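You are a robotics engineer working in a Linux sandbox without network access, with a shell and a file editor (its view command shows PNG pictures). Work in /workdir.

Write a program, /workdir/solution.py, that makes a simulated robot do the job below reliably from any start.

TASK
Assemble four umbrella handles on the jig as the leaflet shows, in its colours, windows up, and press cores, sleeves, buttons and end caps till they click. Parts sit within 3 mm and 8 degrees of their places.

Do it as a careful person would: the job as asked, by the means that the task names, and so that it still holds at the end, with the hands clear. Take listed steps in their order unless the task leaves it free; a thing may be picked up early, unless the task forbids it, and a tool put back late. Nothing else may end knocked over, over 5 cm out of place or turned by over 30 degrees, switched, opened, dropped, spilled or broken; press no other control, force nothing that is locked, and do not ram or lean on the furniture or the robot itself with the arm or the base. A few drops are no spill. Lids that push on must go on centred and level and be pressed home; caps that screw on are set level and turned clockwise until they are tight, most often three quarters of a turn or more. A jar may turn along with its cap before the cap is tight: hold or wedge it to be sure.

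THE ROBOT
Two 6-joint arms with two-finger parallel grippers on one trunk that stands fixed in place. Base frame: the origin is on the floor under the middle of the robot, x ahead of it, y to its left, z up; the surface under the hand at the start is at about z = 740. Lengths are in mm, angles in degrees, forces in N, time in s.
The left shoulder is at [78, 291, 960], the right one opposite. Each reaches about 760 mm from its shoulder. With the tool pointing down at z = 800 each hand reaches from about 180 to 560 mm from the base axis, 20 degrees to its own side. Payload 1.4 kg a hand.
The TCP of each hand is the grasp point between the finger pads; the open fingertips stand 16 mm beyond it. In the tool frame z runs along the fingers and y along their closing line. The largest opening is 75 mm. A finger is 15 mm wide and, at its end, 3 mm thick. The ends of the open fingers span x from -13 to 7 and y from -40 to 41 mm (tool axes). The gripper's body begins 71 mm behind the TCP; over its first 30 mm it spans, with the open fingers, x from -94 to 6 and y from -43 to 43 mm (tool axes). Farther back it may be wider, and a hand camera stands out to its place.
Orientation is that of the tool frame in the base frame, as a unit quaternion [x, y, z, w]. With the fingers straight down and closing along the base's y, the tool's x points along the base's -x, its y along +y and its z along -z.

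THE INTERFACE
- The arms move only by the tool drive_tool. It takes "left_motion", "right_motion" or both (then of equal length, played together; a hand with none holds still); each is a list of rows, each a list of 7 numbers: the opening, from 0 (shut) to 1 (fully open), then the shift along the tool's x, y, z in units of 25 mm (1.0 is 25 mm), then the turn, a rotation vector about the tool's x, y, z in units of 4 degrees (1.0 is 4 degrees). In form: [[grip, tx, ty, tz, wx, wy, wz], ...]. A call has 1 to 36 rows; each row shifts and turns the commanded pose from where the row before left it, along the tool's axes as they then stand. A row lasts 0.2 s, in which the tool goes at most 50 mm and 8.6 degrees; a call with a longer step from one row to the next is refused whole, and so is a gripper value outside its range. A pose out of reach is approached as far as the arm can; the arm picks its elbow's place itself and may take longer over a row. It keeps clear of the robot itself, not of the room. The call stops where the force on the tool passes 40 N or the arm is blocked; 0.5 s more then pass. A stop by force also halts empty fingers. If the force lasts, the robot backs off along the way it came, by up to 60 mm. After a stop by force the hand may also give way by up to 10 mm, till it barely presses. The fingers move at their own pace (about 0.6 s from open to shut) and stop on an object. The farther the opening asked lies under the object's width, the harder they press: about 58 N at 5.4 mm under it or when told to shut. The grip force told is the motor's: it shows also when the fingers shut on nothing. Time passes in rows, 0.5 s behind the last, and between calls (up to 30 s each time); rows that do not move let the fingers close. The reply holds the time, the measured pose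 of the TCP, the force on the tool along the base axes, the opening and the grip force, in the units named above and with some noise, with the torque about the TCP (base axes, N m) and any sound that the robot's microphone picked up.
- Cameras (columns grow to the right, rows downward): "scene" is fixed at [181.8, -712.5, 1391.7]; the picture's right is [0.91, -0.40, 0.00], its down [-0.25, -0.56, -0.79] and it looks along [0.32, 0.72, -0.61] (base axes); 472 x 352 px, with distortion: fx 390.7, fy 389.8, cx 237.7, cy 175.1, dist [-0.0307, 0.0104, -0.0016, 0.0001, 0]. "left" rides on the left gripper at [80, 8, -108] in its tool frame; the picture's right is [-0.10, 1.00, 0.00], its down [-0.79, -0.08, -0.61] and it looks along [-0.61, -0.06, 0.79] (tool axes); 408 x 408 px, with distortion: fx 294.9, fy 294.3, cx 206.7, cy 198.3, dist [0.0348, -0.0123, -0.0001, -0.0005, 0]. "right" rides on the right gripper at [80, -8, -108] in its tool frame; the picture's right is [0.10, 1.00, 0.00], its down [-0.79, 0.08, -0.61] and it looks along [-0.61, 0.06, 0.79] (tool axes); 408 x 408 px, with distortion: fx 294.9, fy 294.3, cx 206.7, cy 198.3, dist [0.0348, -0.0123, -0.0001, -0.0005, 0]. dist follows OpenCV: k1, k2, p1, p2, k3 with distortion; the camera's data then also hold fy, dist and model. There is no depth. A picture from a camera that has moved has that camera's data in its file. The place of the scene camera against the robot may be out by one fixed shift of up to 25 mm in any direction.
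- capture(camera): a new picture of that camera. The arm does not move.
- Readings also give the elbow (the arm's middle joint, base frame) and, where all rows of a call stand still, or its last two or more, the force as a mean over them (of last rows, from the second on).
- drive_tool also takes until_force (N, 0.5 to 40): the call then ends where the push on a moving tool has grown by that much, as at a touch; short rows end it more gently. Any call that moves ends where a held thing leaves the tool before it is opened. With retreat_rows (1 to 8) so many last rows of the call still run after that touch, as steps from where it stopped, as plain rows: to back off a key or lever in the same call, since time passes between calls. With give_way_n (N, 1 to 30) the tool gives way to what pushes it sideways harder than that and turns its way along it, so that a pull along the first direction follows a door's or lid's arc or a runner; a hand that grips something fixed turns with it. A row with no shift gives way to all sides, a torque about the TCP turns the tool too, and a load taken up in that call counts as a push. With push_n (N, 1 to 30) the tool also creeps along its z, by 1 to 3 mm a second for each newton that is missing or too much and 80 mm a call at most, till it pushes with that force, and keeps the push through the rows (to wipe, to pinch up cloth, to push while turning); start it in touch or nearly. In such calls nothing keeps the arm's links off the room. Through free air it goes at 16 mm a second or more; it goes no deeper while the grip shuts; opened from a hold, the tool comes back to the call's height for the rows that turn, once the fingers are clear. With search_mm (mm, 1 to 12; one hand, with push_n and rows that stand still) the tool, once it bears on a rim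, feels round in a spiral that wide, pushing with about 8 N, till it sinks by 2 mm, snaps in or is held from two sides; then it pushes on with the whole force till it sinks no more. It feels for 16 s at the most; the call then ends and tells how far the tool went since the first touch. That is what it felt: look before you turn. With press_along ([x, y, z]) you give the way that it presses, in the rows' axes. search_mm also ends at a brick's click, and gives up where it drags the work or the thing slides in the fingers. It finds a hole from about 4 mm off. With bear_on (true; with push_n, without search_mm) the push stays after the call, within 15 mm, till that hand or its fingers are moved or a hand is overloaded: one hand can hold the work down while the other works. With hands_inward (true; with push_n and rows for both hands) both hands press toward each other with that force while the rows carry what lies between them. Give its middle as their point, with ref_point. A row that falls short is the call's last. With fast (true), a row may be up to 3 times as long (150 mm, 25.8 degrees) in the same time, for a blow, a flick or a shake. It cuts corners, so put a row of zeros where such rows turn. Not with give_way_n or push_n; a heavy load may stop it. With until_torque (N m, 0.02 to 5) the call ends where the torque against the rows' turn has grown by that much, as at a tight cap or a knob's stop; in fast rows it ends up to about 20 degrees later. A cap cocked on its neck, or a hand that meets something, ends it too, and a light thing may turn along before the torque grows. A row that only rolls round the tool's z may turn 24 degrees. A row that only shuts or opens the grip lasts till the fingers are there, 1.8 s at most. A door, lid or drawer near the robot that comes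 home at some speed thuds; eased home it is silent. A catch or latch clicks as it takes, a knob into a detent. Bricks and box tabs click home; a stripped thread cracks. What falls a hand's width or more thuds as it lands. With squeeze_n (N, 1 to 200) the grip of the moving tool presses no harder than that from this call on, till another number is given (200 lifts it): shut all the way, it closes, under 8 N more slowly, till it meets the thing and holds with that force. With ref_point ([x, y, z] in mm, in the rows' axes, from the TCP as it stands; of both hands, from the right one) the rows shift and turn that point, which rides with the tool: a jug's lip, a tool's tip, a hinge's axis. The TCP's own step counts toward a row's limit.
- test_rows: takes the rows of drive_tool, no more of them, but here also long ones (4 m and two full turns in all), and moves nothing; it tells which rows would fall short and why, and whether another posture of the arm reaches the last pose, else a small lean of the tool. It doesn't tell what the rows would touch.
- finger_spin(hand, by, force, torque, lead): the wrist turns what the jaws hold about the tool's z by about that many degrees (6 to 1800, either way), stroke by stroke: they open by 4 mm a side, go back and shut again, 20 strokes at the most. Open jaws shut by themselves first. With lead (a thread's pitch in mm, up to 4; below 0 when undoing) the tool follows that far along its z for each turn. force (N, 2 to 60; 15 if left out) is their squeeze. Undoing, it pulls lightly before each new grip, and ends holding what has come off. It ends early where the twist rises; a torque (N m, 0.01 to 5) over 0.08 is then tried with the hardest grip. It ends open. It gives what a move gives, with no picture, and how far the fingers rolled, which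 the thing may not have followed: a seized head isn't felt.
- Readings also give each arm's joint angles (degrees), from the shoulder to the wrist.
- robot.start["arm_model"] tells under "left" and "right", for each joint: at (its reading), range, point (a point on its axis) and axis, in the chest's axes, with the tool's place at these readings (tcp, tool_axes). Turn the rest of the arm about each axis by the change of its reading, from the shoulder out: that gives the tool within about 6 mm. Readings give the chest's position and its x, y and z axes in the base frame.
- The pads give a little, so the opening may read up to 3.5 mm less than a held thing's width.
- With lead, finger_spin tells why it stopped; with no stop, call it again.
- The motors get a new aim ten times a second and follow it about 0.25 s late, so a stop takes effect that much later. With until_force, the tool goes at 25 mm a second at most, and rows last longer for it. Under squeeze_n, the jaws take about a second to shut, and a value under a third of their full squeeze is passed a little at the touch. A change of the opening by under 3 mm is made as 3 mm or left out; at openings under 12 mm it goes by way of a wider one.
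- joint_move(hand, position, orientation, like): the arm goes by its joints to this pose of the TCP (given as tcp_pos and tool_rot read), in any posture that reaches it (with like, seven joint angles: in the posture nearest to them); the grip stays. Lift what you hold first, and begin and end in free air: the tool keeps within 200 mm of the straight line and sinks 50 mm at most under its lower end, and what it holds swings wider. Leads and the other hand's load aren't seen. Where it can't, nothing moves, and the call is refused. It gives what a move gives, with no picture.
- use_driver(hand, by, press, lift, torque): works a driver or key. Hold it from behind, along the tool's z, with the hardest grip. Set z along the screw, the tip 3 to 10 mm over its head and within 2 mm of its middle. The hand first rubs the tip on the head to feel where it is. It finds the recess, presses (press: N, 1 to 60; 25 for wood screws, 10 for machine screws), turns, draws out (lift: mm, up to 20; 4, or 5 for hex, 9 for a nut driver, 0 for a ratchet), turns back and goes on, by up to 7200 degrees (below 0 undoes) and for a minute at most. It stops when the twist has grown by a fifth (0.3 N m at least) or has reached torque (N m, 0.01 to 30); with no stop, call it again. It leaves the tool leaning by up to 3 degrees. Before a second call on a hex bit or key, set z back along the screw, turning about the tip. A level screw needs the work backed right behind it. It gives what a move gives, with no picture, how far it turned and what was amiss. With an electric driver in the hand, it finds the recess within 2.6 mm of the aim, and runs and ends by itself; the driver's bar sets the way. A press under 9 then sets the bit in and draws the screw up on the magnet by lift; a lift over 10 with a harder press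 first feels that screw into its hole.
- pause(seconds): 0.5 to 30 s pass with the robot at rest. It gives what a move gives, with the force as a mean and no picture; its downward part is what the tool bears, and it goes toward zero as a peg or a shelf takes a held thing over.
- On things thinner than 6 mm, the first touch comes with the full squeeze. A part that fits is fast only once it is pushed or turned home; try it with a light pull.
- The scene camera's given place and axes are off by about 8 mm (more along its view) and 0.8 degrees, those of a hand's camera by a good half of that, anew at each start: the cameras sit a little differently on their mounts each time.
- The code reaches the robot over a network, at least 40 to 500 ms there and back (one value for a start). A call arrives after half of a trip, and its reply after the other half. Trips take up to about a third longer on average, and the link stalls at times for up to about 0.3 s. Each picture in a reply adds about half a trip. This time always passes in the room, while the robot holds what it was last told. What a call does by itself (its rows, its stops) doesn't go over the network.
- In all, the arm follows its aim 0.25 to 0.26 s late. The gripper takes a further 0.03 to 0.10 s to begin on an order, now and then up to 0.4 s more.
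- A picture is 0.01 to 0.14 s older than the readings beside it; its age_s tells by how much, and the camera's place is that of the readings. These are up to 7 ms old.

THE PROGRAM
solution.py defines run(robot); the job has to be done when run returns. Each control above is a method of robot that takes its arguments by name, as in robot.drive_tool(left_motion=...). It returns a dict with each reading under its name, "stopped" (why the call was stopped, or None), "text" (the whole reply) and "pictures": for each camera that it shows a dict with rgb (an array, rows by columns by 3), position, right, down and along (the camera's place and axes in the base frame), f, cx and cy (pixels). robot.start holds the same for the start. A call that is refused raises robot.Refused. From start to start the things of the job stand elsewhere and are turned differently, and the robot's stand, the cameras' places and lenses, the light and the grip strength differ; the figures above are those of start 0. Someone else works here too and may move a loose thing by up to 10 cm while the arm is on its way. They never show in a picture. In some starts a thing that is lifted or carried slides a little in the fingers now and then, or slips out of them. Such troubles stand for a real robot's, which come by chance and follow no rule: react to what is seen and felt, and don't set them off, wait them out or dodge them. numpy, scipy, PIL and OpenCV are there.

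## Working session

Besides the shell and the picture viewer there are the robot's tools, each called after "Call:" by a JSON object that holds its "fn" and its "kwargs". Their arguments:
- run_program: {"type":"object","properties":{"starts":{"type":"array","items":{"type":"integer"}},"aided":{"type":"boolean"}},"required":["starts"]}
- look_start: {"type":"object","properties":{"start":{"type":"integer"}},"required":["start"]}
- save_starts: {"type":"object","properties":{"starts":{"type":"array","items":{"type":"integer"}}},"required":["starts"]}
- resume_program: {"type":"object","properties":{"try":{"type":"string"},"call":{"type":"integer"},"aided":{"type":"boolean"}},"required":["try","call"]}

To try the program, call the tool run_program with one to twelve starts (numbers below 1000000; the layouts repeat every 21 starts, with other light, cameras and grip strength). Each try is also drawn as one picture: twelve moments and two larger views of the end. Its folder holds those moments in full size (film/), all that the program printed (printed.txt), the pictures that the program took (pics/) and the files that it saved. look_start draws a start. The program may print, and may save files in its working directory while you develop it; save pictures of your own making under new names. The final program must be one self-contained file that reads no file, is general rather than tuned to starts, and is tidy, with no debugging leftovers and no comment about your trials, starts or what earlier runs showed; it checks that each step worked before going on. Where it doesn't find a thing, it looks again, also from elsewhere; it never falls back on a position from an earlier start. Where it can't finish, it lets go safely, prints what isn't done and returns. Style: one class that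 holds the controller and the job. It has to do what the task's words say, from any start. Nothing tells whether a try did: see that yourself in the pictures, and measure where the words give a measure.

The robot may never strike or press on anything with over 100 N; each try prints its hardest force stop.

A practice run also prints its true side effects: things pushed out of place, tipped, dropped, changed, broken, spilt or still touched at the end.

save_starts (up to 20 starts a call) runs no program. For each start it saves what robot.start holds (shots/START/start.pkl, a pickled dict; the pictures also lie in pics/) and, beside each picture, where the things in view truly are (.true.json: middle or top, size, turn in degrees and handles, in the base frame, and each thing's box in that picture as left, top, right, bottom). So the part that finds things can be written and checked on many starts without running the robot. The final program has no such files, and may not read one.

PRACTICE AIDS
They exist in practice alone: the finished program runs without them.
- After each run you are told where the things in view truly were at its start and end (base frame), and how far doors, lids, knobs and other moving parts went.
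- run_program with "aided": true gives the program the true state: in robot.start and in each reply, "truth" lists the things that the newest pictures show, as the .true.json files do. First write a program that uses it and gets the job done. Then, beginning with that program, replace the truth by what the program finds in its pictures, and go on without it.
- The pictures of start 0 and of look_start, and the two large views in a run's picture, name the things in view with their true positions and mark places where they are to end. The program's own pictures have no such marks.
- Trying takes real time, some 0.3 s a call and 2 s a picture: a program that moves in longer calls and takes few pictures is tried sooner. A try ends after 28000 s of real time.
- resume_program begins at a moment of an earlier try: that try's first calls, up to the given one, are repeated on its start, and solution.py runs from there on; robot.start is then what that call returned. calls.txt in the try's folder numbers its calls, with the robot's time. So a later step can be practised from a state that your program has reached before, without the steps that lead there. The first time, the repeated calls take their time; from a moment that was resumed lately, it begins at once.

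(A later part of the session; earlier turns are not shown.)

```bash
cd /workdir && cat src/a_geom.py src/b_vision.py
```

```text
"""Assembles four umbrella handles on the jig: cores, catches, sleeves, buttons, end caps.

Lengths are in mm and angles in degrees.  A pose is a 4 x 4 matrix.  The frame of the jig and of
every part has x along the pegs toward the jig's wall and z up, as the part sits when assembled.
"""
from itertools import product
from types import SimpleNamespace as Record

import cv2
import numpy as np
from numpy.linalg import inv, norm
from scipy.spatial import ConvexHull
from scipy.spatial.transform import Rotation

# ---------------------------------------------------------------------------------- poses


def frame(rotation=None, position=(0, 0, 0)):
    pose = np.eye(4)
    pose[:3, 3] = position
    if rotation is not None:
        pose[:3, :3] = rotation
    return pose


def twist(vector):
    """The pose for a shift (three numbers) and a rotation vector (three more)."""
    return frame(cv2.Rodrigues(np.radians(np.array(vector[3:], float)))[0], vector[:3])


def untwist(pose):
    return np.r_[pose[:3, 3], Rotation.from_matrix(pose[:3, :3]).as_rotvec(degrees=True)]


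def shift(x=0., y=0., z=0.):
    return frame(position=(x, y, z))


def turn(axis, angle):
    return twist(np.r_[0, 0, 0, np.eye(3)['xyz'.index(axis)] * angle])


def apply(pose, points):
    """Points under a pose, or under each of a stack of poses."""
    moved = np.asarray(points, float) @ np.swapaxes(pose[..., :3, :3], -1, -2)
    return moved + (pose[:3, 3] if pose.ndim == 2 else pose[..., None, :3, 3])


def unit(vectors):
    return vectors / (norm(vectors, axis=-1, keepdims=True) + 1e-12)


def skew(v):
    return np.array([[0, -v[2], v[1]], [v[2], 0, -v[0]], [-v[1], v[0], 0]])


def adjoint(pose):
    """Takes a small twist about the axes of `pose` to the same twist in its parent frame."""
    rotation = pose[:3, :3]
    return np.block([[rotation, np.radians(skew(pose[:3, 3]) @ rotation)], [np.zeros((3, 3)), rotation]])


def spread(shifts, turns):
    """The covariance of a twist with these standard deviations."""
    return np.diag(np.r_[np.broadcast_to(shifts, 3), np.broadcast_to(turns, 3)].astype(float) ** 2)


# ---------------------------------------------------------------------------------- arms

MIRROR = {'right': np.ones((4, 4)), 'left': np.outer([1, -1, 1, 1], [1, -1, 1, 1])}
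AXES = np.array([[0, 0, 1], [0, 1, 0], [0, 1, 0], [0, 1, 0], [1, 0, 0], [0, 1, 0]], float)
PIVOTS = np.array([[60, -300, 960], [80, -300, 960], [80, -300, 1224], [20, -300, 1469],
                   [20, -300, 1543], [20, -300, 1543]], float)
TOOL_AT_ZERO = frame([[1, 0, 0], [0, 0, 1], [0, -1, 0]], (64, -133.7, 1543))
LOWEST_JOINTS = np.array([-70, -60, 36, -84, 20, -113])
HIGHEST_JOINTS = np.array([100, 110, 168, 84, 160, 113])
DOWN = turn('y', 180)


def forward(hand, joints):
    """The tool's pose, and its twist (in its own axes) for a degree of each joint."""
    pose, axes, pivots = np.eye(4), [], []
    for axis, pivot, angle in zip(AXES, PIVOTS, joints):
        axes.append(pose[:3, :3] @ axis)
        pivots.append(apply(pose, pivot))
        rotation = cv2.Rodrigues(axis * np.radians(angle))[0]
        pose = pose @ frame(rotation, pivot - rotation @ pivot)
    pose = pose @ TOOL_AT_ZERO
    shifts = np.radians(np.cross(axes, pose[:3, 3] - pivots)) @ pose[:3, :3]
    signs = MIRROR[hand][0, :3]
    jacobian = np.c_[shifts * signs, np.array(axes) @ pose[:3, :3] * signs * signs[1]].T
    return pose * MIRROR[hand], jacobian


def inverse(hand, poses):
    """The joint angles for tool poses, and how many degrees they stay inside their limits."""
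    poses = poses * MIRROR[hand]
    x, y, z, tip = (poses[..., :3, i] for i in range(4))
    wrist = tip - 44 * x - 166.3 * z - PIVOTS[0]
    heading = np.arctan2(wrist[..., 1], wrist[..., 0])
    across = np.stack([-np.sin(heading), np.cos(heading), 0 * heading], -1)
    slope = np.arctan2(np.cos(heading) * z[..., 0] + np.sin(heading) * z[..., 1], z[..., 2])
    slope = (slope + np.pi / 2) % (2 * np.pi) - np.pi / 2
    out = np.hypot(wrist[..., 0], wrist[..., 1]) - 20 - 74 * np.sin(slope)
    up = wrist[..., 2] - 74 * np.cos(slope)
    upper, fore, kink = 264, np.hypot(60, 245), np.arctan2(60, 245)
    bend = np.arccos(np.clip((out ** 2 + up ** 2 - upper ** 2 - fore ** 2) / (2 * upper * fore), -1, 1))
    shoulder = np.arctan2(out, up) - np.arctan2(fore * np.sin(bend), upper + fore * np.cos(bend))
    joints = np.degrees(np.stack([
        heading, shoulder, bend + kink, slope - shoulder - bend - kink,
        np.arccos(np.clip((across * z).sum(-1), -1, 1)),
        np.arctan2((across * x).sum(-1), (across * y).sum(-1))], -1))
    return joints, np.minimum(joints - LOWEST_JOINTS, HIGHEST_JOINTS - joints).min(-1)


# ---------------------------------------------------------------------------------- shapes
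# A shape holds sample points of its edges (place, direction, radius, weight; a radius makes the
# point an outline of a round face) and the convex solids that it hides things with.


def line(start, end, step=2.5, weight=1., radius=0.):
    start, end = np.array(start, float), np.array(end, float)
    length = norm(end - start)
    count = max(1, int(length / step + .5))
    trim = min(.7, length / 4)
    along = trim + (np.arange(count)[:, None] + .5) / count * (length - 2 * trim)
    rest = np.tile(np.r_[(end - start) / length, radius, weight], (count, 1))
    return np.c_[start + along * (end - start) / length, rest]


def path(corners, **options):
    return np.vstack([line(a, b, **options) for a, b in zip(corners, corners[1:])])


def rectangle(x0, x1, y0, y1, z, **options):
    return path([(x0, y0, z), (x1, y0, z), (x1, y1, z), (x0, y1, z), (x0, y0, z)], **options)


def arc(x, radius, y=0., z=0., start=0., end=360., count=36, weight=1.):
    """Points of a circle round a line along x; angles count from z toward y."""
    angle = np.radians(start + (np.arange(count) + .5) / count * (end - start))
    sin, cos, one = np.sin(angle), np.cos(angle), np.ones(count)
    return np.c_[x * one, y + radius * sin, z + radius * cos, 0 * one, cos, -sin, 0 * one, weight * one]


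def flanks(start, end, radius, **options):
    return np.vstack([line(start, end, radius=side * radius, **options) for side in (-1, 1)])


def block(x0, x1, y0, y1, z0, z1):
    return np.array(list(product((x0, x1), (y0, y1), (z0, z1))), float)


def block_edges(x0, x1, y0, y1, z0, z1, **options):
    posts = [line((x, y, z0), (x, y, z1), **options) for x in (x0, x1) for y in (y0, y1)]
    return np.vstack(posts + [rectangle(x0, x1, y0, y1, z, **options) for z in (z0, z1)])


def drum(x0, x1, radius, y=0.):
    return np.vstack([arc(x, radius, y, count=16)[:, :3] for x in (x0, x1)])


def shape(edges, solids):
    planes = np.tile([0., 0, 0, -1], (len(solids), 20, 1))
    for row, solid in zip(planes, solids):
        faces = np.unique(np.round(ConvexHull(solid).equations, 3) + 0., axis=0)
        row[:len(faces)] = faces
    return Record(edges=np.vstack(edges), planes=planes, solids=solids)


def combine(placed):
    """One shape from (pose, shape) pairs."""
    edges = [np.c_[apply(pose, s.edges[:, :3]), s.edges[:, 3:6] @ pose[:3, :3].T, s.edges[:, 6:]]
             for pose, s in placed]
    return Record(edges=np.vstack(edges), planes=np.vstack([s.planes @ inv(pose) for pose, s in placed]),
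                  solids=[apply(pose, solid) for pose, s in placed for solid in s.solids])


# ---------------------------------------------------------------------------------- pictures


def project(lens, points):
    depth = np.maximum(points[..., 2], 1.)
    x, y = points[..., 0] / depth, points[..., 1] / depth
    k1, k2, p1, p2 = lens['dist'][:4]
    r2 = np.minimum(x * x + y * y, 2.)
    gain = 1 + r2 * (k1 + r2 * k2)
    return np.stack([lens['cx'] + lens['f'] * (x * gain + 2 * p1 * x * y + p2 * (r2 + 2 * x * x)),
                     lens['cy'] + lens['fy'] * (y * gain + 2 * p2 * x * y + p1 * (r2 + 2 * y * y))], -1)


def rays(lens, pixels):
    matrix = np.array([[lens['f'], 0, lens['cx']], [0, lens['fy'], lens['cy']], [0, 0, 1]])
    flat = cv2.undistortPoints(np.array(pixels, float).reshape(-1, 1, 2), matrix, np.array(lens['dist'], float))
    return np.c_[flat[:, 0], np.ones(len(flat))]


def sample(image, pixels, method=cv2.INTER_LINEAR):
    return cv2.remap(image, pixels.astype(np.float32), None, method, borderMode=cv2.BORDER_REPLICATE)


def prepare(picture):
    """A picture ready for edge work: colour contrast boosted, and the gradients' moments.

    Its tone holds the logarithms of green, of red over green and of green over blue.
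    """
    rgb = picture['rgb'].astype(np.float32)
    rgb *= 170 / max(np.percentile(rgb[::4, ::4, 1], 85), 30)
    mix = np.array([[.3, .5, .2], [1.1, -1.1, 0], [.5, .5, -1]], np.float32)
    image = cv2.GaussianBlur(cv2.transform(rgb, mix), (0, 0), .6)
    dx, dy = (cv2.Sobel(image, -1, *order, scale=.125) for order in ((1, 0), (0, 1)))
    total = np.ones((1, 3), np.float32)
    xx, xy, yy = (cv2.transform(a, total) for a in (dx * dx, dx * dy, dy * dy))
    size = np.sqrt(xx + yy)
    gain = 1 / ((size + 1e-3) * (size + 4))
    logs = np.log(cv2.GaussianBlur(rgb, (0, 0), .7) + 10)
    tone = cv2.transform(logs, np.array([[0, 1, 0], [1, -1, 0], [0, 1, -1]], np.float32))
    return Record(lens=picture, rgb=rgb, tone=tone, fine=cv2.resize(image, None, fx=2, fy=2, interpolation=cv2.INTER_CUBIC),
                  slant=cv2.merge([(xx - yy) * gain, 2 * xy * gain]), blockers=np.zeros((0, 20, 4)))


def hidden(points, planes, margin):
    """Which points the solids hide from the camera; both are in the camera's frame."""
    slope = (points @ planes[..., :3].reshape(-1, 3).T).reshape(len(points), *planes.shape[:2]).astype(np.float32)
    cross = (margin - planes[..., 3]).astype(np.float32) / np.where(np.abs(slope) < 1e-6, np.float32(1e-6), slope)
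    enter = np.where(slope < -1e-6, cross, 0).max(2)
    leave = np.where(slope >= -1e-6, cross, 1).min(2)
    return (np.maximum(enter, 0) < np.minimum(leave, 1)).any(1)


def visible(view, pose, model, blockers=None):
    """The model's edge points that the camera can see, with their numbers."""
    edges = model.edges.copy()
    sight = edges[:, :3] - inv(pose)[:3, 3]
    sight -= edges[:, 3:6] * (sight * edges[:, 3:6]).sum(1, keepdims=True)
    lean = np.clip(edges[:, 6:7] / norm(sight, axis=1, keepdims=True), -1, 1)
    edges[:, :3] += edges[:, 6:7] * (np.sqrt(1 - lean ** 2) * unit(np.cross(edges[:, 3:6], sight)) - lean * unit(sight))
    points = apply(pose, edges[:, :3])
    pixels = project(view.lens, points)
    seen = (points[:, 2] > 20) & (pixels > 3).all(1) & (pixels < np.array(view.rgb.shape[1::-1]) - 4).all(1)
    for planes, margin in ((view.blockers, 1.2), (blockers, .6), (model.planes @ inv(pose), -.25)):
        if planes is not None and len(planes) and seen.any():
            seen[seen] = ~hidden(points[seen], planes, margin)
    return edges[seen], np.flatnonzero(seen)


def outline(view, pose, edges):
    """The pixels of edge points, their normals, and how far a twist of the pose moves them."""
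    points = apply(pose, edges[:, :3])
    pixels = project(view.lens, points)
    tangent = unit(project(view.lens, points + .2 * edges[:, 3:6] @ pose[:3, :3].T) - pixels)
    normal = np.c_[-tangent[:, 1], tangent[:, 0]]
    depth = points[:, 2:]
    pull = np.c_[normal, -(normal * points[:, :2]).sum(1, keepdims=True) / depth] @ pose[:3, :3]
    pull *= view.lens['f'] / depth
    return pixels, normal, np.c_[pull, np.radians(np.cross(edges[:, :3], pull))]


def match(view, pixels, normal, width):
    """The offset of the likeliest picture edge along each normal, and how distinct it is."""
    steps = np.arange(-2.5 * width - 1.5, 2.5 * width + 1.6, .5)
    places = 2 * (pixels[:, None] + steps[:, None] * normal[:, None]) + .5
    tangent = normal[:, None, ::-1] * [1, -1]
    profile = sum(sample(view.fine, places + side * tangent) for side in (-2.4, 0, 2.4)) / 3
    strength = norm(profile[:, 2:] - profile[:, :-2], axis=2)
    before, middle, after = strength[:, :-2], strength[:, 1:-1], strength[:, 2:]
    score = (middle >= before) * (middle > after) * (middle > 1.8) * np.sqrt(middle)
    score = score * np.exp(-.5 * (steps[2:-2] / width) ** 2)
    best = np.arange(len(pixels)), score.argmax(1)
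    a, b, c = before[best], middle[best], after[best]
    offset = steps[2:-2][best[1]] + .25 * (a - c) / np.minimum(a - 2 * b + c, -1e-6)
    found = score[best] > 0
    return np.where(found, offset, 0), found * b * b / (b * b + 20)


def best_slide(view, pixels, normal, weight, reach):
    """The shift in the picture, up to `reach` pixels, that lays the points best on its edges."""
    steps = np.linspace(-reach, reach, 2 * int(reach / 1.3) + 3)
    slides = np.stack(np.meshgrid(steps, steps), -1).reshape(-1, 2)
    keep = slice(None, None, 1 + len(pixels) // 150)
    slant = sample(view.slant, pixels[keep, None] + slides)
    nx, ny = normal[keep, :1], normal[keep, 1:]
    score = weight[keep] @ np.maximum(slant[..., 0] * (nx * nx - ny * ny) + slant[..., 1] * 2 * nx * ny, 0)
    return slides[np.argmax(score * np.exp(-.15 * (slides ** 2).sum(1) / reach ** 2))]


def fit(view, model, guess, covariance, blockers=None, reach=0., widths=(3, 2, 1.4, 1, 1), start=None):
    """Fits a model's edges to a picture.  Poses are in the camera's frame.

    Gives the pose, the information that the picture adds on it, the share of the edges that
    agree with the picture, and their number.
    """
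    prior, pose = inv(covariance), guess if start is None else start
    for index, width in enumerate(widths):
        if index in (0, 2, len(widths) - 1):
            edges = visible(view, pose, model, blockers)[0]
        if len(edges) < 8:
            return Record(pose=guess, information=np.zeros((6, 6)), quality=0., support=0.)
        pixels, normal, jacobian = outline(view, pose, edges)
        slide = best_slide(view, pixels, normal, edges[:, 7], reach) if reach and not index else np.zeros(2)
        offset, distinct = match(view, pixels + slide, normal, width)
        error, residual, pull = offset + normal @ slide, offset, untwist(inv(pose) @ guess)
        for _ in range(3):
            weight = edges[:, 7] * distinct / (1 + (2 * residual / width) ** 2) / (.7 * width) ** 2
            information = jacobian.T @ (jacobian * weight[:, None])
            step = np.linalg.solve(information + prior, jacobian.T @ (weight * error) + prior @ pull)
            residual = error - jacobian @ step
        pose = pose @ twist(step)
    slant = sample(view.slant, (pixels + (error - residual)[:, None] * normal)[None])[0]
    aligned = (slant[:, 0] * (normal[:, 0] ** 2 - normal[:, 1] ** 2) + 2 * slant[:, 1] * normal.prod(1)) / (norm(slant, axis=1) + .1)
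    support = float(edges[:, 7] @ (distinct * np.clip(aligned / .7, 0, 1) * np.exp(-.5 * (residual / .7) ** 2)))
    return Record(pose=pose, information=information, quality=support / edges[:, 7].sum(), support=support)


def pin(view, guess, covariance, points, pixels):
    """The likeliest pose near the guess that puts these points of a model on these pixels."""
    pose, prior = guess, inv(covariance)
    for _ in range(3):
        now = project(view.lens, apply(pose, points))
        jacobian = np.stack([(project(view.lens, apply(pose @ twist(step), points)) - now).ravel() / .01
                             for step in .01 * np.eye(6)], 1)
        pull = jacobian.T @ (pixels - now).ravel() + prior @ untwist(inv(pose) @ guess)
        pose = pose @ twist(np.linalg.solve(jacobian.T @ jacobian + prior, pull))
    return pose


def cover(view, solids, grow=0):
    """The mask of the pixels that convex solids cover; their corners are in the camera's frame."""
    mask = np.zeros(view.rgb.shape[:2], np.uint8)
    for solid in solids:
        if solid[:, 2].min() > 5:
            cv2.fillConvexPoly(mask, cv2.convexHull(np.round(8 * project(view.lens, solid)).astype(np.int32)), 1, shift=3)
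    return cv2.dilate(mask, np.ones((2 * grow + 1,) * 2, np.uint8)) > 0


def on_level(view, pixels, height):
    """Where the rays of these pixels meet a level plane; rays that don't are carried far off."""
    directions = rays(view.lens, pixels) @ view.pose[:3, :3].T
    return view.pose[:3, 3] + directions * (height - view.pose[2, 3]) / np.minimum(directions[:, 2:], -.02)


def blobs(view, mask, height):
    """The patches of a mask, each with its place on a level plane and its area in mm2 across the view."""
    count, labels, stats, centres = cv2.connectedComponentsWithStats(mask.astype(np.uint8), connectivity=4)
    found = []
    for index in np.flatnonzero(stats[1:, 4] >= 6) + 1:
        place = on_level(view, centres[index], height)[0]
        offset = apply(inv(view.pose), place)
        area = stats[index, 4] * offset[2] ** 3 / norm(offset) / view.lens['f'] ** 2
        found.append(Record(pixel=centres[index], place=place, area=area, mask=labels == index))
    return found


def painted(tone, colour):
    """Which pixels show a colour; their tone is taken against the table's."""
    light, red, yellow = np.moveaxis(tone, -1, 0)
    return {'red': (red > .55) & (yellow < .3) & (light < -.45),
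            'yellow': (yellow > .55) & (red < .3) & (light > -.9),
            'blue': (yellow < -.42) & (red < -.12),
            'pink': (red > .16) & (red < .6) & (yellow < -.13) & (light > -.9),
            'teal': (red < -.36) & (yellow > -.42),
            'black': (light < -.62) & (np.abs(red + .05) < .13) & (yellow < -.02) & (yellow > -.38),
            'white': (light > -.55) & (np.abs(red + .05) < .09) & (yellow < -.09) & (yellow > -.38),
            'beige': (yellow > .09) & (yellow < .55) & (red > .02) & (red < .03 + .55 * yellow) & (light > -.9),
            'wood': (red > .085) & (red < .35) & (yellow > .02) & (yellow < .5)}[colour]
```

```bash
cd /workdir && cat src/c_models.py src/d_job.py && cat solution.py build.py
```

```text
# ---------------------------------------------------------------------------------- the things

TABLE, PEG_HEIGHT, PITCH = 740., 781.8, 80.
PEGS = PITCH * np.array([1.5, .5, -.5, -1.5])
SLEEVES = ('black', 'blue', 'pink', 'teal')
BUTTONS = ('red', 'white', 'black', 'yellow')


def finger_shape(gap):
    """The fingers' edges, and the hand as it hides things from its camera, in the tool's frame."""
    edges, solids = [], [block(-94, 8, -48, 48, -100, -56), block(-94, 8, -gap / 2 - 26, gap / 2 + 26, -72, -54)]
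    for side in (-1, 1):
        def corners(*points):
            return [(x, side * (gap / 2 + y), z) for x, y, z in points]
        edges.append(path(corners((5.85, 2.83, 15.7), (6.05, 7.45, -11.17), (6.2, 17.88, -36.47)), step=2))
        edges.append(line(*corners((5.8, .1, 15.76), (5.8, 1.7, 15.76)), step=.5))
        if gap > 40:
            edges.append(path(corners((4, 0, 15.9), (-5, 0, 15.9), (-17.24, .04, 2.5), (-28.97, .8, -10.6),
                                      (-43.2, 1.8, -26.2))))
        for cuts in (((16, -5, 2.8), (-11, -29.5, 7.5)), ((-11, -29.5, 7.5), (-48, -68, 23), (-60, -94, 23))):
            solids.append(np.array(corners(*[(x, y, z) for z, back, thick in cuts for x in (back, 6) for y in (0, thick)])))
    return shape(edges, solids)


def jig_shape(half=159.49, thick=17.33, top=13.95, plate=-33.85, front=-74.15, lx=9.20, lh=5.77, lw=13.72, ih=3.54, iw=4.87,
              collar=8.94, cl=13.95, pin=4.88, pl=24.31, er=3.65, sy=149.54, s1=-64.00, s2=-12.82, sr=4.28):
    edges = [line((x, -half, z), (x, half, z), step=7, weight=weight)
             for x, z, weight in ((0, top, .5), (thick, top, .5), (front, plate, .5), (0, plate, .2))]
    solids = [block(0, thick, -half, half, plate, top), block(front, thick, -half, half, plate - 8, plate)]
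    for side in (-1, 1):
        y = side * half
        edges.append(path([(thick, y, top), (0, y, top), (0, y, plate), (front, y, plate)], step=4))
        for x in (s1, s2):
            screw = arc(plate, sr, side * sy, x, count=10, weight=.5)
            edges.append(screw[:, [2, 1, 0, 5, 4, 3, 6, 7]])
    for y in PEGS:
        edges += [rectangle(lx - lh, lx + lh, y - lw, y + lw, top), rectangle(lx - ih, lx + ih, y - iw, y + iw, top),
                  flanks((-cl, y, 0), (0, y, 0), collar, step=3.3), flanks((-pl, y, 0), (-cl, y, 0), pin, step=3.3),
                  arc(-cl, collar, y, count=14, weight=.5), arc(-pl, er, y, count=8, weight=.5)]
        solids += [drum(-cl, 0, collar, y), drum(-pl, -cl, pin, y)]
    return shape(edges, solids)


def core_shape(front=26.46, back=-1.96, radius=16.76, stem=5.68, tail=-26.46, flat=11.81, f0=2.45, f1=21.36, fw=12.64, s0=7.84, s1=16.07,
               sw=12.35, rim=16.37, brim=16.66):
    edges = [flanks((back, 0, 0), (front - 1, 0, 0), radius, step=2), flanks((tail, 0, 0), (back, 0, 0), stem, step=2),
             arc(front, rim), arc(back, brim), arc(tail, stem, count=14),
             rectangle(s0, s1, -sw, sw, flat, step=2, weight=.7), rectangle(f0, f1, -fw, fw, flat, step=2, weight=.4)]
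    body = drum(f0, f1, radius)
    body[:, 2] = np.minimum(body[:, 2], flat)
    return shape(edges, [body, drum(back, f0, radius), drum(f1, front, rim), drum(tail, back, stem)])


def sleeve_shape(front=42., back=-35.6, radius=18.85, rim=19.45, brim=19.15, boss=8.55, tail=-42., w0=17.25, w1=35.5, ww=6.8,
                 bulge=19.75):
    angle, sill = np.degrees(np.arcsin(ww / radius)), np.sqrt(radius ** 2 - ww ** 2)
    edges = [flanks((back + 2, 0, 0), (front - 1, 0, 0), bulge, step=3.5), arc(front, rim), arc(back, brim, weight=.6),
             arc(tail, boss, count=20, weight=.6), flanks((tail, 0, 0), (back, 0, 0), boss, weight=.6)]
    edges += [arc(x, radius, start=-.7 * angle, end=.7 * angle, count=8) for x in (w0, w1)]
    edges += [line((w0 + 2, y, sill), (w1 - 2, y, sill), step=1.3) for y in (-ww, ww)]
    return shape(edges, [drum(back, front, brim), drum(tail, back, boss)])


def cap_shape(front=6.5, back=-5.8, radius=20., rim=19.8, brim=19.):
    edges = [flanks((back + 1, 0, 0), (front, 0, 0), radius, step=1.5), arc(front, rim, count=48), arc(back, brim, count=48)]
    return shape(edges, [np.vstack([drum(front, front, rim), drum(back, back, brim)])])


def rounded_square(half, low, high, lower, upper):
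    """Corners (y, z) of a square whose lower and upper corners are rounded."""
    corners = []
    for y, z, radius, start in ((half, high, upper, 0), (half, low, lower, 90), (-half, low, lower, 180), (-half, high, upper, 270)):
        centre = np.array([y, z]) - radius * np.sign([y, z])
        corners += [centre + radius * np.array([np.sin(a), np.cos(a)]) for a in np.radians(start + np.arange(4) * 30)]
    return np.array(corners + corners[:1])


def catch_shape(thick=3.2, half=11.5, low=-13., high=10.5, lower=7., upper=6., ih=7.5, il=-9., iu=8., ir=3.5, hx=8.5, hy=6.,
                top=13., under=10.5):
    outer, inner = rounded_square(half, low, high, lower, upper), rounded_square(ih, il, iu, ir, 2)
    edges = [path([(x, y, z) for y, z in ring], step=2.2, weight=weight)
             for x in (-thick, thick) for ring, weight in ((outer, 1), (inner, .6))]
    edges += [rectangle(-hx, hx, -hy, hy, top, step=1.5), rectangle(-hx, hx, -hy, hy, under, step=1.5, weight=.6)]
    solids = [np.array([(x, y, z) for x in (-thick, thick) for y, z in (*outer[i:i + 3], *inner[i:i + 3])]) for i in range(0, 16, 2)]
    return shape(edges, solids + [block(-hx, hx, -hy, hy, under, top)])


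def button_shape(hx=8.3, hy=5.6, hz=3.7):
    return shape([block_edges(-hx, hx, -hy, hy, -hz, hz, step=1.3)], [block(-hx, hx, -hy, hy, -hz, hz)])


def hand_points(gap):
    """Points on the hand's skin, in the tool's frame: fingers, body, wrist and camera."""
    points = []
    for z, back, thick in ((16, -5, 2.8), (12, -9, 3.5), (7, -13.5, 4.4), (1, -18.5, 5.4), (-7, -26, 6.8), (-16, -34, 9.5),
                           (-26, -43, 13.7), (-38, -57, 18.5), (-54, -78, 23)):
        for x in np.linspace(back, 6.2, 3 if z > 10 else 5):
            points += [(x, side * (gap / 2 + y), z) for side in (-1, 1) for y in (0, thick)]
    points += product((-94, -69, -44, -19, 7), (-46, -23, 0, 23, 46), (-68,))
    points += product((-94, -44, 7), (-46, 46), (-101,))
    points += product((-80, -8), (-32, 0, 32), (-135, -175))
    points += [(x, y, z) for x, z in ((62, -86), (96, -112), (112, -136), (35, -112)) for y in (-32, -11, 11, 32)]
    return np.array(points, float)


def round_grasps(stations, width, depth):
    """Grasps across a round part; rows of (pose, width, cost, whether it can go on the jig so)."""
    for x, lean, pitch, flip in product(stations, range(-180, 180, 10), range(-45, 56, 10), (0, 180)):
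        pose = shift(x) @ turn('x', lean) @ turn('z', flip) @ turn('y', -pitch) @ DOWN @ shift(.45 * (16 - depth) - .5, 0, -depth)
        cost = (min(abs(lean), 40) / 22) ** 2 + ((pitch - 22) / 22) ** 2 + abs(x - stations[0]) / 8
        yield pose, width, cost, abs(lean) <= 30 and not flip


def pinch(rotation, point):
    """The tool's pose that puts the middle of the fingertips' lower edge at a point, and no corner below it."""
    slope = np.clip(-rotation[2, 0] / .35, -1, 1)
    position = point - apply(rotation, (.5 + 3.3 * slope, 0, 15))
    position[2] = point[2] - apply(rotation, [(-5, 0, 16), (6, 0, 16)])[:, 2].min()
    return shift(*position) @ rotation


def small_grasps(final_width, level, sides):
    """Grasps of a catch or button: across y from above for the jig, and across any of the sides to move it."""
    for pitch, flip in product(range(-15, 51, 5), (0, 180)):
        pose = pinch(turn('z', flip) @ turn('y', -pitch) @ DOWN, np.array([0, 0, level]))
        yield pose, final_width, ((pitch - 8) / 20) ** 2, True
    for (rotation, width, centres), angle, flip in product(sides, range(-180, 180, 10), (0, 180)):
        for index, (centre, back) in enumerate(product(centres, (0, 3))):
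            pose = shift(*centre) @ rotation @ turn('z', flip) @ turn('y', -angle) @ DOWN @ shift(-.5, 0, -11 - back)
            yield pose, width, 1 + .3 * index, False


def kind(model, grasps, symmetries, rests):
    poses, widths, costs, final = map(np.array, zip(*grasps))
    return Record(shape=model, grasps=poses, widths=widths, costs=costs, final=final, symmetries=symmetries, rests=rests)


def part_kinds():
    """For each kind of part: its shape, its grasps, the turns that leave it alike, and how it can lie."""
    same, half = np.eye(4), turn('z', 180)
    flips = [same, half, turn('x', 180), turn('y', 180)]
    return {
        'core': kind(core_shape(), round_grasps((10, 6), 33.6, 7), [same], [shift(z=16.8)]),
        'sleeve': kind(sleeve_shape(), round_grasps((0,), 39.5, 6), [same], [shift(z=19.8)]),
        'cap': kind(cap_shape(), round_grasps((-.5,), 40, 9), [same], [shift(z=20)]),
        'catch': kind(catch_shape(), small_grasps(23, -1., [(same, 23, [(0, 0, 1)]), (turn('z', 90), 17, [(0, 0, 10)])]),
                      [same, half], [shift(z=13), shift(z=6.2) @ turn('y', 77), shift(z=11.5) @ turn('x', 90)]),
        'button': kind(button_shape(), small_grasps(12, -1.2, [(same, 12, [(0, 0, 0)]), (turn('z', 90), 17, [(0, 0, 0)]),
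                                                              (turn('x', 90), 8.4, [(0, 0, 0)])]),
                       flips, [shift(z=4.2), shift(z=6) @ turn('x', 90), shift(z=8.5) @ turn('y', 90)])}


# ---------------------------------------------------------------------------------- the robot

HANDS = ('left', 'right')
STIFFNESS = np.array([80., 80, 80, 10, 10, 10])                     # N m per radian
FRICTION = np.array([[.42, 1.2, .6, .8, .8, .7], [-.42, -1.3, -1.1, -.8, -.8, -.7]])    # degrees of lag, each way
FLEX = np.array([.3, .1, .07, .08, .15, .13])                       # the share of a lag that the motors don't read
SLACK = np.array([.14, .07, .1, .15, .15, .15])                     # what no calibration foretells, in degrees
SLACK_TRAVEL = np.array([.8, 8, 8, 8, 4, 4])                        # the travel that renews it
OFFSET, PLAY, BASE, TOOL = (slice(6 * i, 6 * i + 6) for i in range(4))
JIG = slice(48, 54)
JIG_GUESS = shift(500, 70, PEG_HEIGHT)


def base_of(hand):
    return shift(60, 300 if hand == 'left' else -300, 920)


def tool_at(hand, x, y, z, pitch=0., roll=0., yaw=None):
    """A tool pose that leans `pitch` from straight down, outward from the arm's base unless `yaw` is given."""
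    if yaw is None:
        yaw = np.degrees(np.arctan2(y - base_of(hand)[1, 3], x - base_of(hand)[0, 3]))
    return shift(x, y, z) @ turn('z', yaw) @ turn('y', -pitch) @ DOWN @ turn('z', roll)


def sag(joints):
    return np.multiply.outer(.75 * np.sin(np.radians(joints[..., 1:4].sum(-1))), np.eye(6)[3])


class Assembler:
    """The controller of both arms, and the job."""

    def __init__(self, robot):
        self.robot = robot
        self.errors, self.doubt = np.zeros(54), np.zeros((54, 54))
        self.doubt[JIG, JIG] = spread([50, 80, .5], [.05, .05, 8])
        self.jig_shape, self.kinds, self.things, self.fixtures, self.arms = jig_shape(), part_kinds(), [], [], {}
        for index, hand in enumerate(HANDS):
            self.arms[hand] = Record(span=slice(24 * index, 24 * index + 24), opening=75., friction=FRICTION.copy(),
                                     table=np.float32([5.14, .08, .21]), held=None,
                                     joints=np.delete(robot.start[hand + '_joint angles'], 2))
            self.doubt[self.arms[hand].span, self.arms[hand].span] = self.first_doubt(hand)
        self.read(robot.start)
        for hand, arm in self.arms.items():
            arm.command = arm.joints.copy()
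            arm.mount = inv(forward(hand, arm.joints)[0]) @ self.camera_reading(robot.start['pictures'][hand])
            arm.camera = arm.mount

    # ------------------------------------------------------------------------------ where the hands truly are

    @staticmethod
    def first_doubt(hand):
        """The covariance of an arm's errors: they turn the tool much more than they shift it."""
        doubt = np.diag(np.r_[.5, .6, .7, 2.5, 2, 3, SLACK, 4, 4, 3, .25, .25, .01, .7, .5, 1.2, .25, .3, .2] ** 2)
        pose, jacobian = forward(hand, np.array([20., 35, 80, 60, 90, 20]))
        mix = np.eye(24)
        mix[12:15, 3] = -pose[:3, :3] @ jacobian[:3, 3]
        return mix @ doubt @ mix.T

    def tool(self, hand, sensitivity=False):
        """The tool's true pose, as far as it is known; also its twist for each of the arm's errors, if asked."""
        arm = self.arms[hand]
        errors = self.errors[arm.span]
        links = arm.joints + errors[OFFSET] + errors[PLAY] + sag(arm.joints) - FLEX * (arm.command - arm.joints)
        pose, jacobian = forward(hand, links)
        pose = base_of(hand) @ twist(errors[BASE]) @ inv(base_of(hand)) @ pose @ twist(errors[TOOL])
        if sensitivity:
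            return pose, np.c_[jacobian, jacobian, adjoint(inv(pose) @ base_of(hand)), np.eye(6)]
        return pose

    def angles(self, hand, poses):
        """The angles that the motors would read, but for their flex, at true tool poses; and the room to the limits."""
        errors = self.errors[self.arms[hand].span]
        base = base_of(hand) @ twist(errors[BASE]) @ inv(base_of(hand))
        links, room = inverse(hand, inv(base) @ poses @ inv(twist(errors[TOOL])))
        return links - errors[OFFSET] - errors[PLAY] - sag(links), room

    @property
    def jig(self):
        return JIG_GUESS @ twist(self.errors[JIG])

    def note_joints(self, hand, joints):
        arm = self.arms[hand]
        keep = np.ones(len(self.errors))
        keep[arm.span][PLAY] = np.exp(-np.maximum(np.abs(joints - arm.joints) - .08, 0) / SLACK_TRAVEL)
        fresh = np.zeros(len(self.errors))
        fresh[arm.span][PLAY] = SLACK ** 2
        self.errors *= keep
        self.doubt = self.doubt * np.outer(keep, keep) + np.diag(fresh * (1 - keep ** 2))
        arm.joints = joints

    def read(self, reply):
        self.reply = reply
        for hand, arm in self.arms.items():
            joints = np.delete(reply[hand + '_joint angles'], 2)
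            pose, jacobian = forward(hand, joints)
            miss = apply(inv(pose), reply[hand + '_tcp_pos'])
            joints += jacobian[:3].T @ np.linalg.solve(jacobian[:3] @ jacobian[:3].T + 2 * np.eye(3), miss)
            self.note_joints(hand, joints)
            arm.gap = reply[hand + '_finger_gap']
        return reply

    # ------------------------------------------------------------------------------ looking

    @staticmethod
    def camera_reading(picture):
        axes = np.c_[picture['right'], picture['down'], picture['along']]
        return frame(Rotation.from_matrix(axes).as_matrix(), picture['position'])

    def look(self, hand):
        """A new picture from a hand's camera, with what is needed to place it later."""
        arm = self.arms[hand]
        picture = self.robot.capture(camera=hand)['pictures'][hand]
        self.note_joints(hand, inverse(hand, self.camera_reading(picture) @ inv(arm.mount))[0])
        view = prepare(picture)
        view.tone -= arm.table
        view.hand, view.joints, view.command, view.gap = hand, arm.joints, arm.command, arm.gap
        self.place_view(view)
        return view

    def place_view(self, view):
        arm = self.arms[view.hand]
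        now = arm.joints, arm.command
        arm.joints, arm.command = view.joints, view.command
        tool, view.sensitivity = self.tool(view.hand, True)
        arm.joints, arm.command = now
        view.pose = tool @ arm.camera
        view.blockers = finger_shape(view.gap).planes @ arm.camera

    def calibrate_camera(self, hand, views):
        """Finds where the camera sits on its hand from the fingers in its pictures."""
        arm, fingers = self.arms[hand], finger_shape(views[0].gap)
        nominal = inv(arm.mount)
        doubt = adjoint(arm.mount) @ spread([3, 3, 5.5], .35) @ adjoint(arm.mount).T
        for view in views:
            view.blockers = view.blockers[:0]
        pose = max((fit(view, fingers, nominal, doubt * 3, reach=24, start=shift(z=depth) @ nominal)
                    for view in views[:3] for depth in (-9, -3, 3, 9)), key=lambda result: result.support).pose
        for _ in range(2):
            results = [fit(view, fingers, pose, spread(3, 1), widths=(1.4, 1)) for view in views]
            information = sum(result.information for result in results) * 4 / len(views)
            pull = sum(result.information @ untwist(inv(pose) @ result.pose) for result in results) * 4 / len(views)
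            pose = pose @ twist(np.linalg.solve(information + inv(doubt), pull + inv(doubt) @ untwist(inv(pose) @ nominal)))
        arm.camera = inv(pose)
        for view in views:
            self.place_view(view)

    def balance_colours(self, hand, views):
        """Takes the commonest pale yellow on the table's plane for the table's tone in this camera."""
        grid, tones = np.array(list(product(range(230, 640, 12), range(-450, 560, 12), [TABLE]))), []
        for view in views:
            points = apply(inv(view.pose), grid)
            pixels = project(view.lens, points)
            seen = (points[:, 2] > 50) & (pixels > 0).all(1) & (pixels < view.rgb.shape[0]).all(1)
            tones.append(sample(view.tone, pixels[None])[0][seen])
        tones = np.vstack(tones)
        tones = tones[(tones[:, 0] > -.4) & (norm(tones[:, 1:], axis=1) < .15)]
        middle = np.median(tones, axis=0)
        for _ in range(4):
            middle = np.median(tones[norm(tones[:, 1:] - middle[1:], axis=1) < .05], axis=0)
        self.arms[hand].table += middle
        for view in views:
            view.tone -= middle

    def find_jig(self, view):
        """Looks for the jig by the coloured labels on its wall; tells whether it was found."""
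        self.note_joints(view.hand, view.joints)
        self.place_view(view)
        pose, slopes = self.expect_jig(view)
        doubt = slopes @ self.doubt @ slopes.T + spread(.5, .2)
        free = ~cover(view, [apply(inv(self.arms[view.hand].camera), s) for s in finger_shape(view.gap).solids[2:]], 2)
        marks = []
        for y, colour, area in zip(PEGS, ('red', 'blue', 'pink', 'teal'), (60, 200, 200, 200)):
            for blob in blobs(view, painted(view.tone, colour) & free, PEG_HEIGHT + 14):
                if .3 < blob.area / area < 2 and np.abs(blob.place - apply(self.jig, (0, y, 0))).max() < 170:
                    marks.append(((9.2, y, 14), blob.pixel, blob.place))
        pairs = [(a, b) for a, b in product(marks, marks)
                 if a[0][1] > b[0][1] and norm((a[2] - b[2]) / (a[0][1] - b[0][1]) - (0, 1, 0)) < .4]
        best = None
        for group in sorted(pairs, key=lambda pair: pair[1][0][1] - pair[0][0][1])[:8] + [(mark,) for mark in marks[:6]]:
            points, pixels = (np.array([mark[i] for mark in group]) for i in (0, 1))
            for roll in (0, -4, 4):
                start = pin(view, pose @ turn('x', roll), doubt, points, pixels)
                result = fit(view, self.jig_shape, pose, 2 * doubt, reach=5, widths=(5, 4, 3, 2, 1.4, 1, 1), start=start)
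                if result.support > 80 and (best is None or result.quality > best.quality):
                    best = result
            if best and best.quality > .72:
                break
        self.last = best
        if best is None or best.quality < .58:
            return False
        self.learn(view, best)
        return True

    def expect_jig(self, view):
        """Where the jig should be in a view, and how that depends on the errors."""
        pose = inv(view.pose) @ self.jig
        slopes = np.zeros((6, len(self.errors)))
        slopes[:, self.arms[view.hand].span] = -adjoint(inv(self.arms[view.hand].camera @ pose)) @ view.sensitivity
        slopes[:, JIG] = np.eye(6)
        return pose, slopes

    def learn(self, view, result):
        """Corrects the arm's errors and the jig's place by a fit of the jig."""
        pose, slopes = self.expect_jig(view)
        noise = inv(result.information + 1e-4 * np.eye(6)) + spread(.1, .03)
        gain = self.doubt @ slopes.T @ inv(slopes @ self.doubt @ slopes.T + noise)
        self.errors = self.errors + gain @ untwist(inv(pose) @ result.pose)
        self.doubt = self.doubt - gain @ slopes @ self.doubt
        self.doubt = (self.doubt + self.doubt.T) / 2
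        self.place_view(view)

    def sight_jig(self, view, blockers=None):
        """Measures the jig in a view and learns from it; tells whether that worked."""
        pose, slopes = self.expect_jig(view)
        doubt = slopes @ self.doubt @ slopes.T * 3 + spread(.3, .1)
        edges = visible(view, pose, self.jig_shape, blockers)[0]
        if len(edges) < 60:
            return False
        jacobian = outline(view, pose, edges)[2]
        reach = min(40., 1.5 * np.sqrt(np.percentile(np.einsum('ij,jk,ik->i', jacobian, doubt, jacobian), 80)))
        result = fit(view, self.jig_shape, pose, doubt, blockers, reach, (5, 4, 3, 2, 1.4, 1) if reach > 12 else (2.5, 2, 1.4, 1))
        self.last = result
        if result.quality < .55:
            return False
        self.learn(view, result)
        return True

    # ------------------------------------------------------------------------------ motors

    def rows(self, hand, commands, pace):
        """The rows of drive_tool that take an arm's command through these joint angles."""
        arm, rows = self.arms[hand], []
        pose = forward(hand, arm.command)[0]
        for goal in commands:
            for count in range(1, 200):
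                poses = [pose] + [forward(hand, q)[0] for q in np.linspace(arm.command, goal, count + 1)[1:]]
                steps = np.array([untwist(inv(a) @ b) for a, b in zip(poses, poses[1:])]) / [25, 25, 25, 4, 4, 4]
                if norm(steps.reshape(-1, 3), axis=1).max() < 1.95 * pace:
                    break
            rows += [[arm.opening / 75, *step] for step in steps.tolist()]
            pose, arm.command = poses[-1], np.array(goal)
        return rows

    def drive(self, commands, pace=1., rest=0, **options):
        """Plays joint commands, given for each hand that moves; tells why it stopped, if it did."""
        rows = {hand: self.rows(hand, goals, pace) for hand, goals in commands.items()}
        count = max(map(len, rows.values())) + rest
        for hand in rows:
            rows[hand] += [[self.arms[hand].opening / 75] + [0.] * 6] * (count - len(rows[hand]))
        for first in range(0, count, 36):
            motions = {hand + '_motion': rows[hand][first:first + 36] for hand in rows}
            if self.read(self.robot.drive_tool(**motions, **options))['stopped']:
                for hand in rows:
                    self.arms[hand].command = self.arms[hand].joints.copy()
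                return self.reply['stopped']
        return None

    def take_command(self, hand, pose):
        """Goes to a pose by the joints, which also makes it the known command."""
        quaternion = Rotation.from_matrix(pose[:3, :3]).as_quat()
        self.read(self.robot.joint_move(hand=hand, position=pose[:3, 3].tolist(), orientation=quaternion.tolist()))
        self.arms[hand].command = inverse(hand, pose)[0]
import sys;sys.path.insert(0,'/workdir/dev')
from dv import *
class D(Assembler):
    n=0; log=[]; truth={}
    def read(s,r):
        Assembler.read(s,r)
        if hasattr(s.arms['left'],'command'): s.log.append({h:(a.command.copy(),a.joints.copy()) for h,a in s.arms.items()})
        return r
    def cap(s,h,name):
        r=s.robot.capture(camera=h); a=s.arms[h]
        for t in r.get('truth') or []:
            s.truth[t['name']+str([round(v/12) for v in t['centre']])]=t
        pickle.dump(dict(pic=r['pictures'][h],h=h,gap=a.gap,c=a.command,q=a.joints,truth=r.get('truth'),li=len(s.log)),open('cap_%03d_%s.pkl'%(s.n,name),'wb')); s.n+=1
    def go(s,P,**k):
        C={}
        for h,Ts in P.items():
            q,m=inverse(h,np.array(Ts))
            if m.min()<0: print('unreach',h,Ts[-1][:3,3],q[m.argmin()]); return False
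            C[h]=q
        st=s.drive(C,rest=1,**k)
        if st: print('STOP',st)
        return True
def run(robot):
    s=D(robot); S={'left':1,'right':-1}
    pickle.dump(robot.start,open('start.pkl','wb'))
    def polar(h,r,az,z,p,roll=0): return tool_at(h,60+r*np.cos(np.radians(az)),S[h]*(300+r*np.sin(np.radians(az))),z,p,roll*S[h])
    for h in HANDS: s.take_command(h,polar(h,270,0,980,0))
    for r,az,z,p in [(230,-28,930,-12),(230,15,930,-12),(230,50,930,-12),(370,38,940,0),(370,8,940,0),(370,-22,940,0),(470,-18,950,18),(470,4,950,18),(470,26,950,18),(300,10,960,0)]:
        s.go({h:[polar(h,r,az,z,p)] for h in HANDS})
        for h in HANDS: s.cap(h,'survey')
    for h in HANDS:
        for x,y,z,p,yaw in [(400,-10,900,-10,None),(470,-40,850,20,None),(450,50,860,25,0),(380,20,830,25,0),(500,20,900,20,None),(440,-20,820,35,0),(490,-70,830,15,0)]:
            if h=='left': y=140-y
            if s.go({h:[tool_at(h,x,y,z,p,yaw=yaw)]}): s.cap(h,'jig')
        s.go({h:[polar(h,330,0,930,0)]}); s.go({h:[polar(h,260,35,950,0)]})
    L=[]
    for t in s.truth.values():
        if t['name'].split()[-1] in('catch','button') and not any(norm(np.subtract(t['centre'],o['centre']))<8 for o in L): L.append(t)
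    for h in HANDS:
        for t in sorted(L,key=lambda t:t['centre'][1]):
            x,y,z=t['centre']
            if (y>0)!=(h=='left'): continue
            r=np.hypot(x-60,y-300*S[h]); p=np.clip((r-440)/4.5,0,42)
            A=tool_at(h,x,y,z,p); hi=shift(z=100)@A@shift(z=-40)
            if s.go({h:[hi,A@shift(x=15,z=-100)]}): s.cap(h,'far')
            if s.go({h:[shift(z=15)@A@shift(z=-62)]}): s.cap(h,'near')
            s.go({h:[hi]})
        s.go({h:[polar(h,260,35,950,0)]})
    pickle.dump(s.log,open('log.pkl','wb')); print(s.reply['time_s'])
import glob,sys
src=''.join(open(f).read() for f in sorted(glob.glob('/workdir/src/[a-z]_*.py')))
open('/workdir/dev/prog.py','w').write(src.rstrip()+'\n')
if 'final' in sys.argv: open('/workdir/solution.py','w').write(src.rstrip()+'\n')
```

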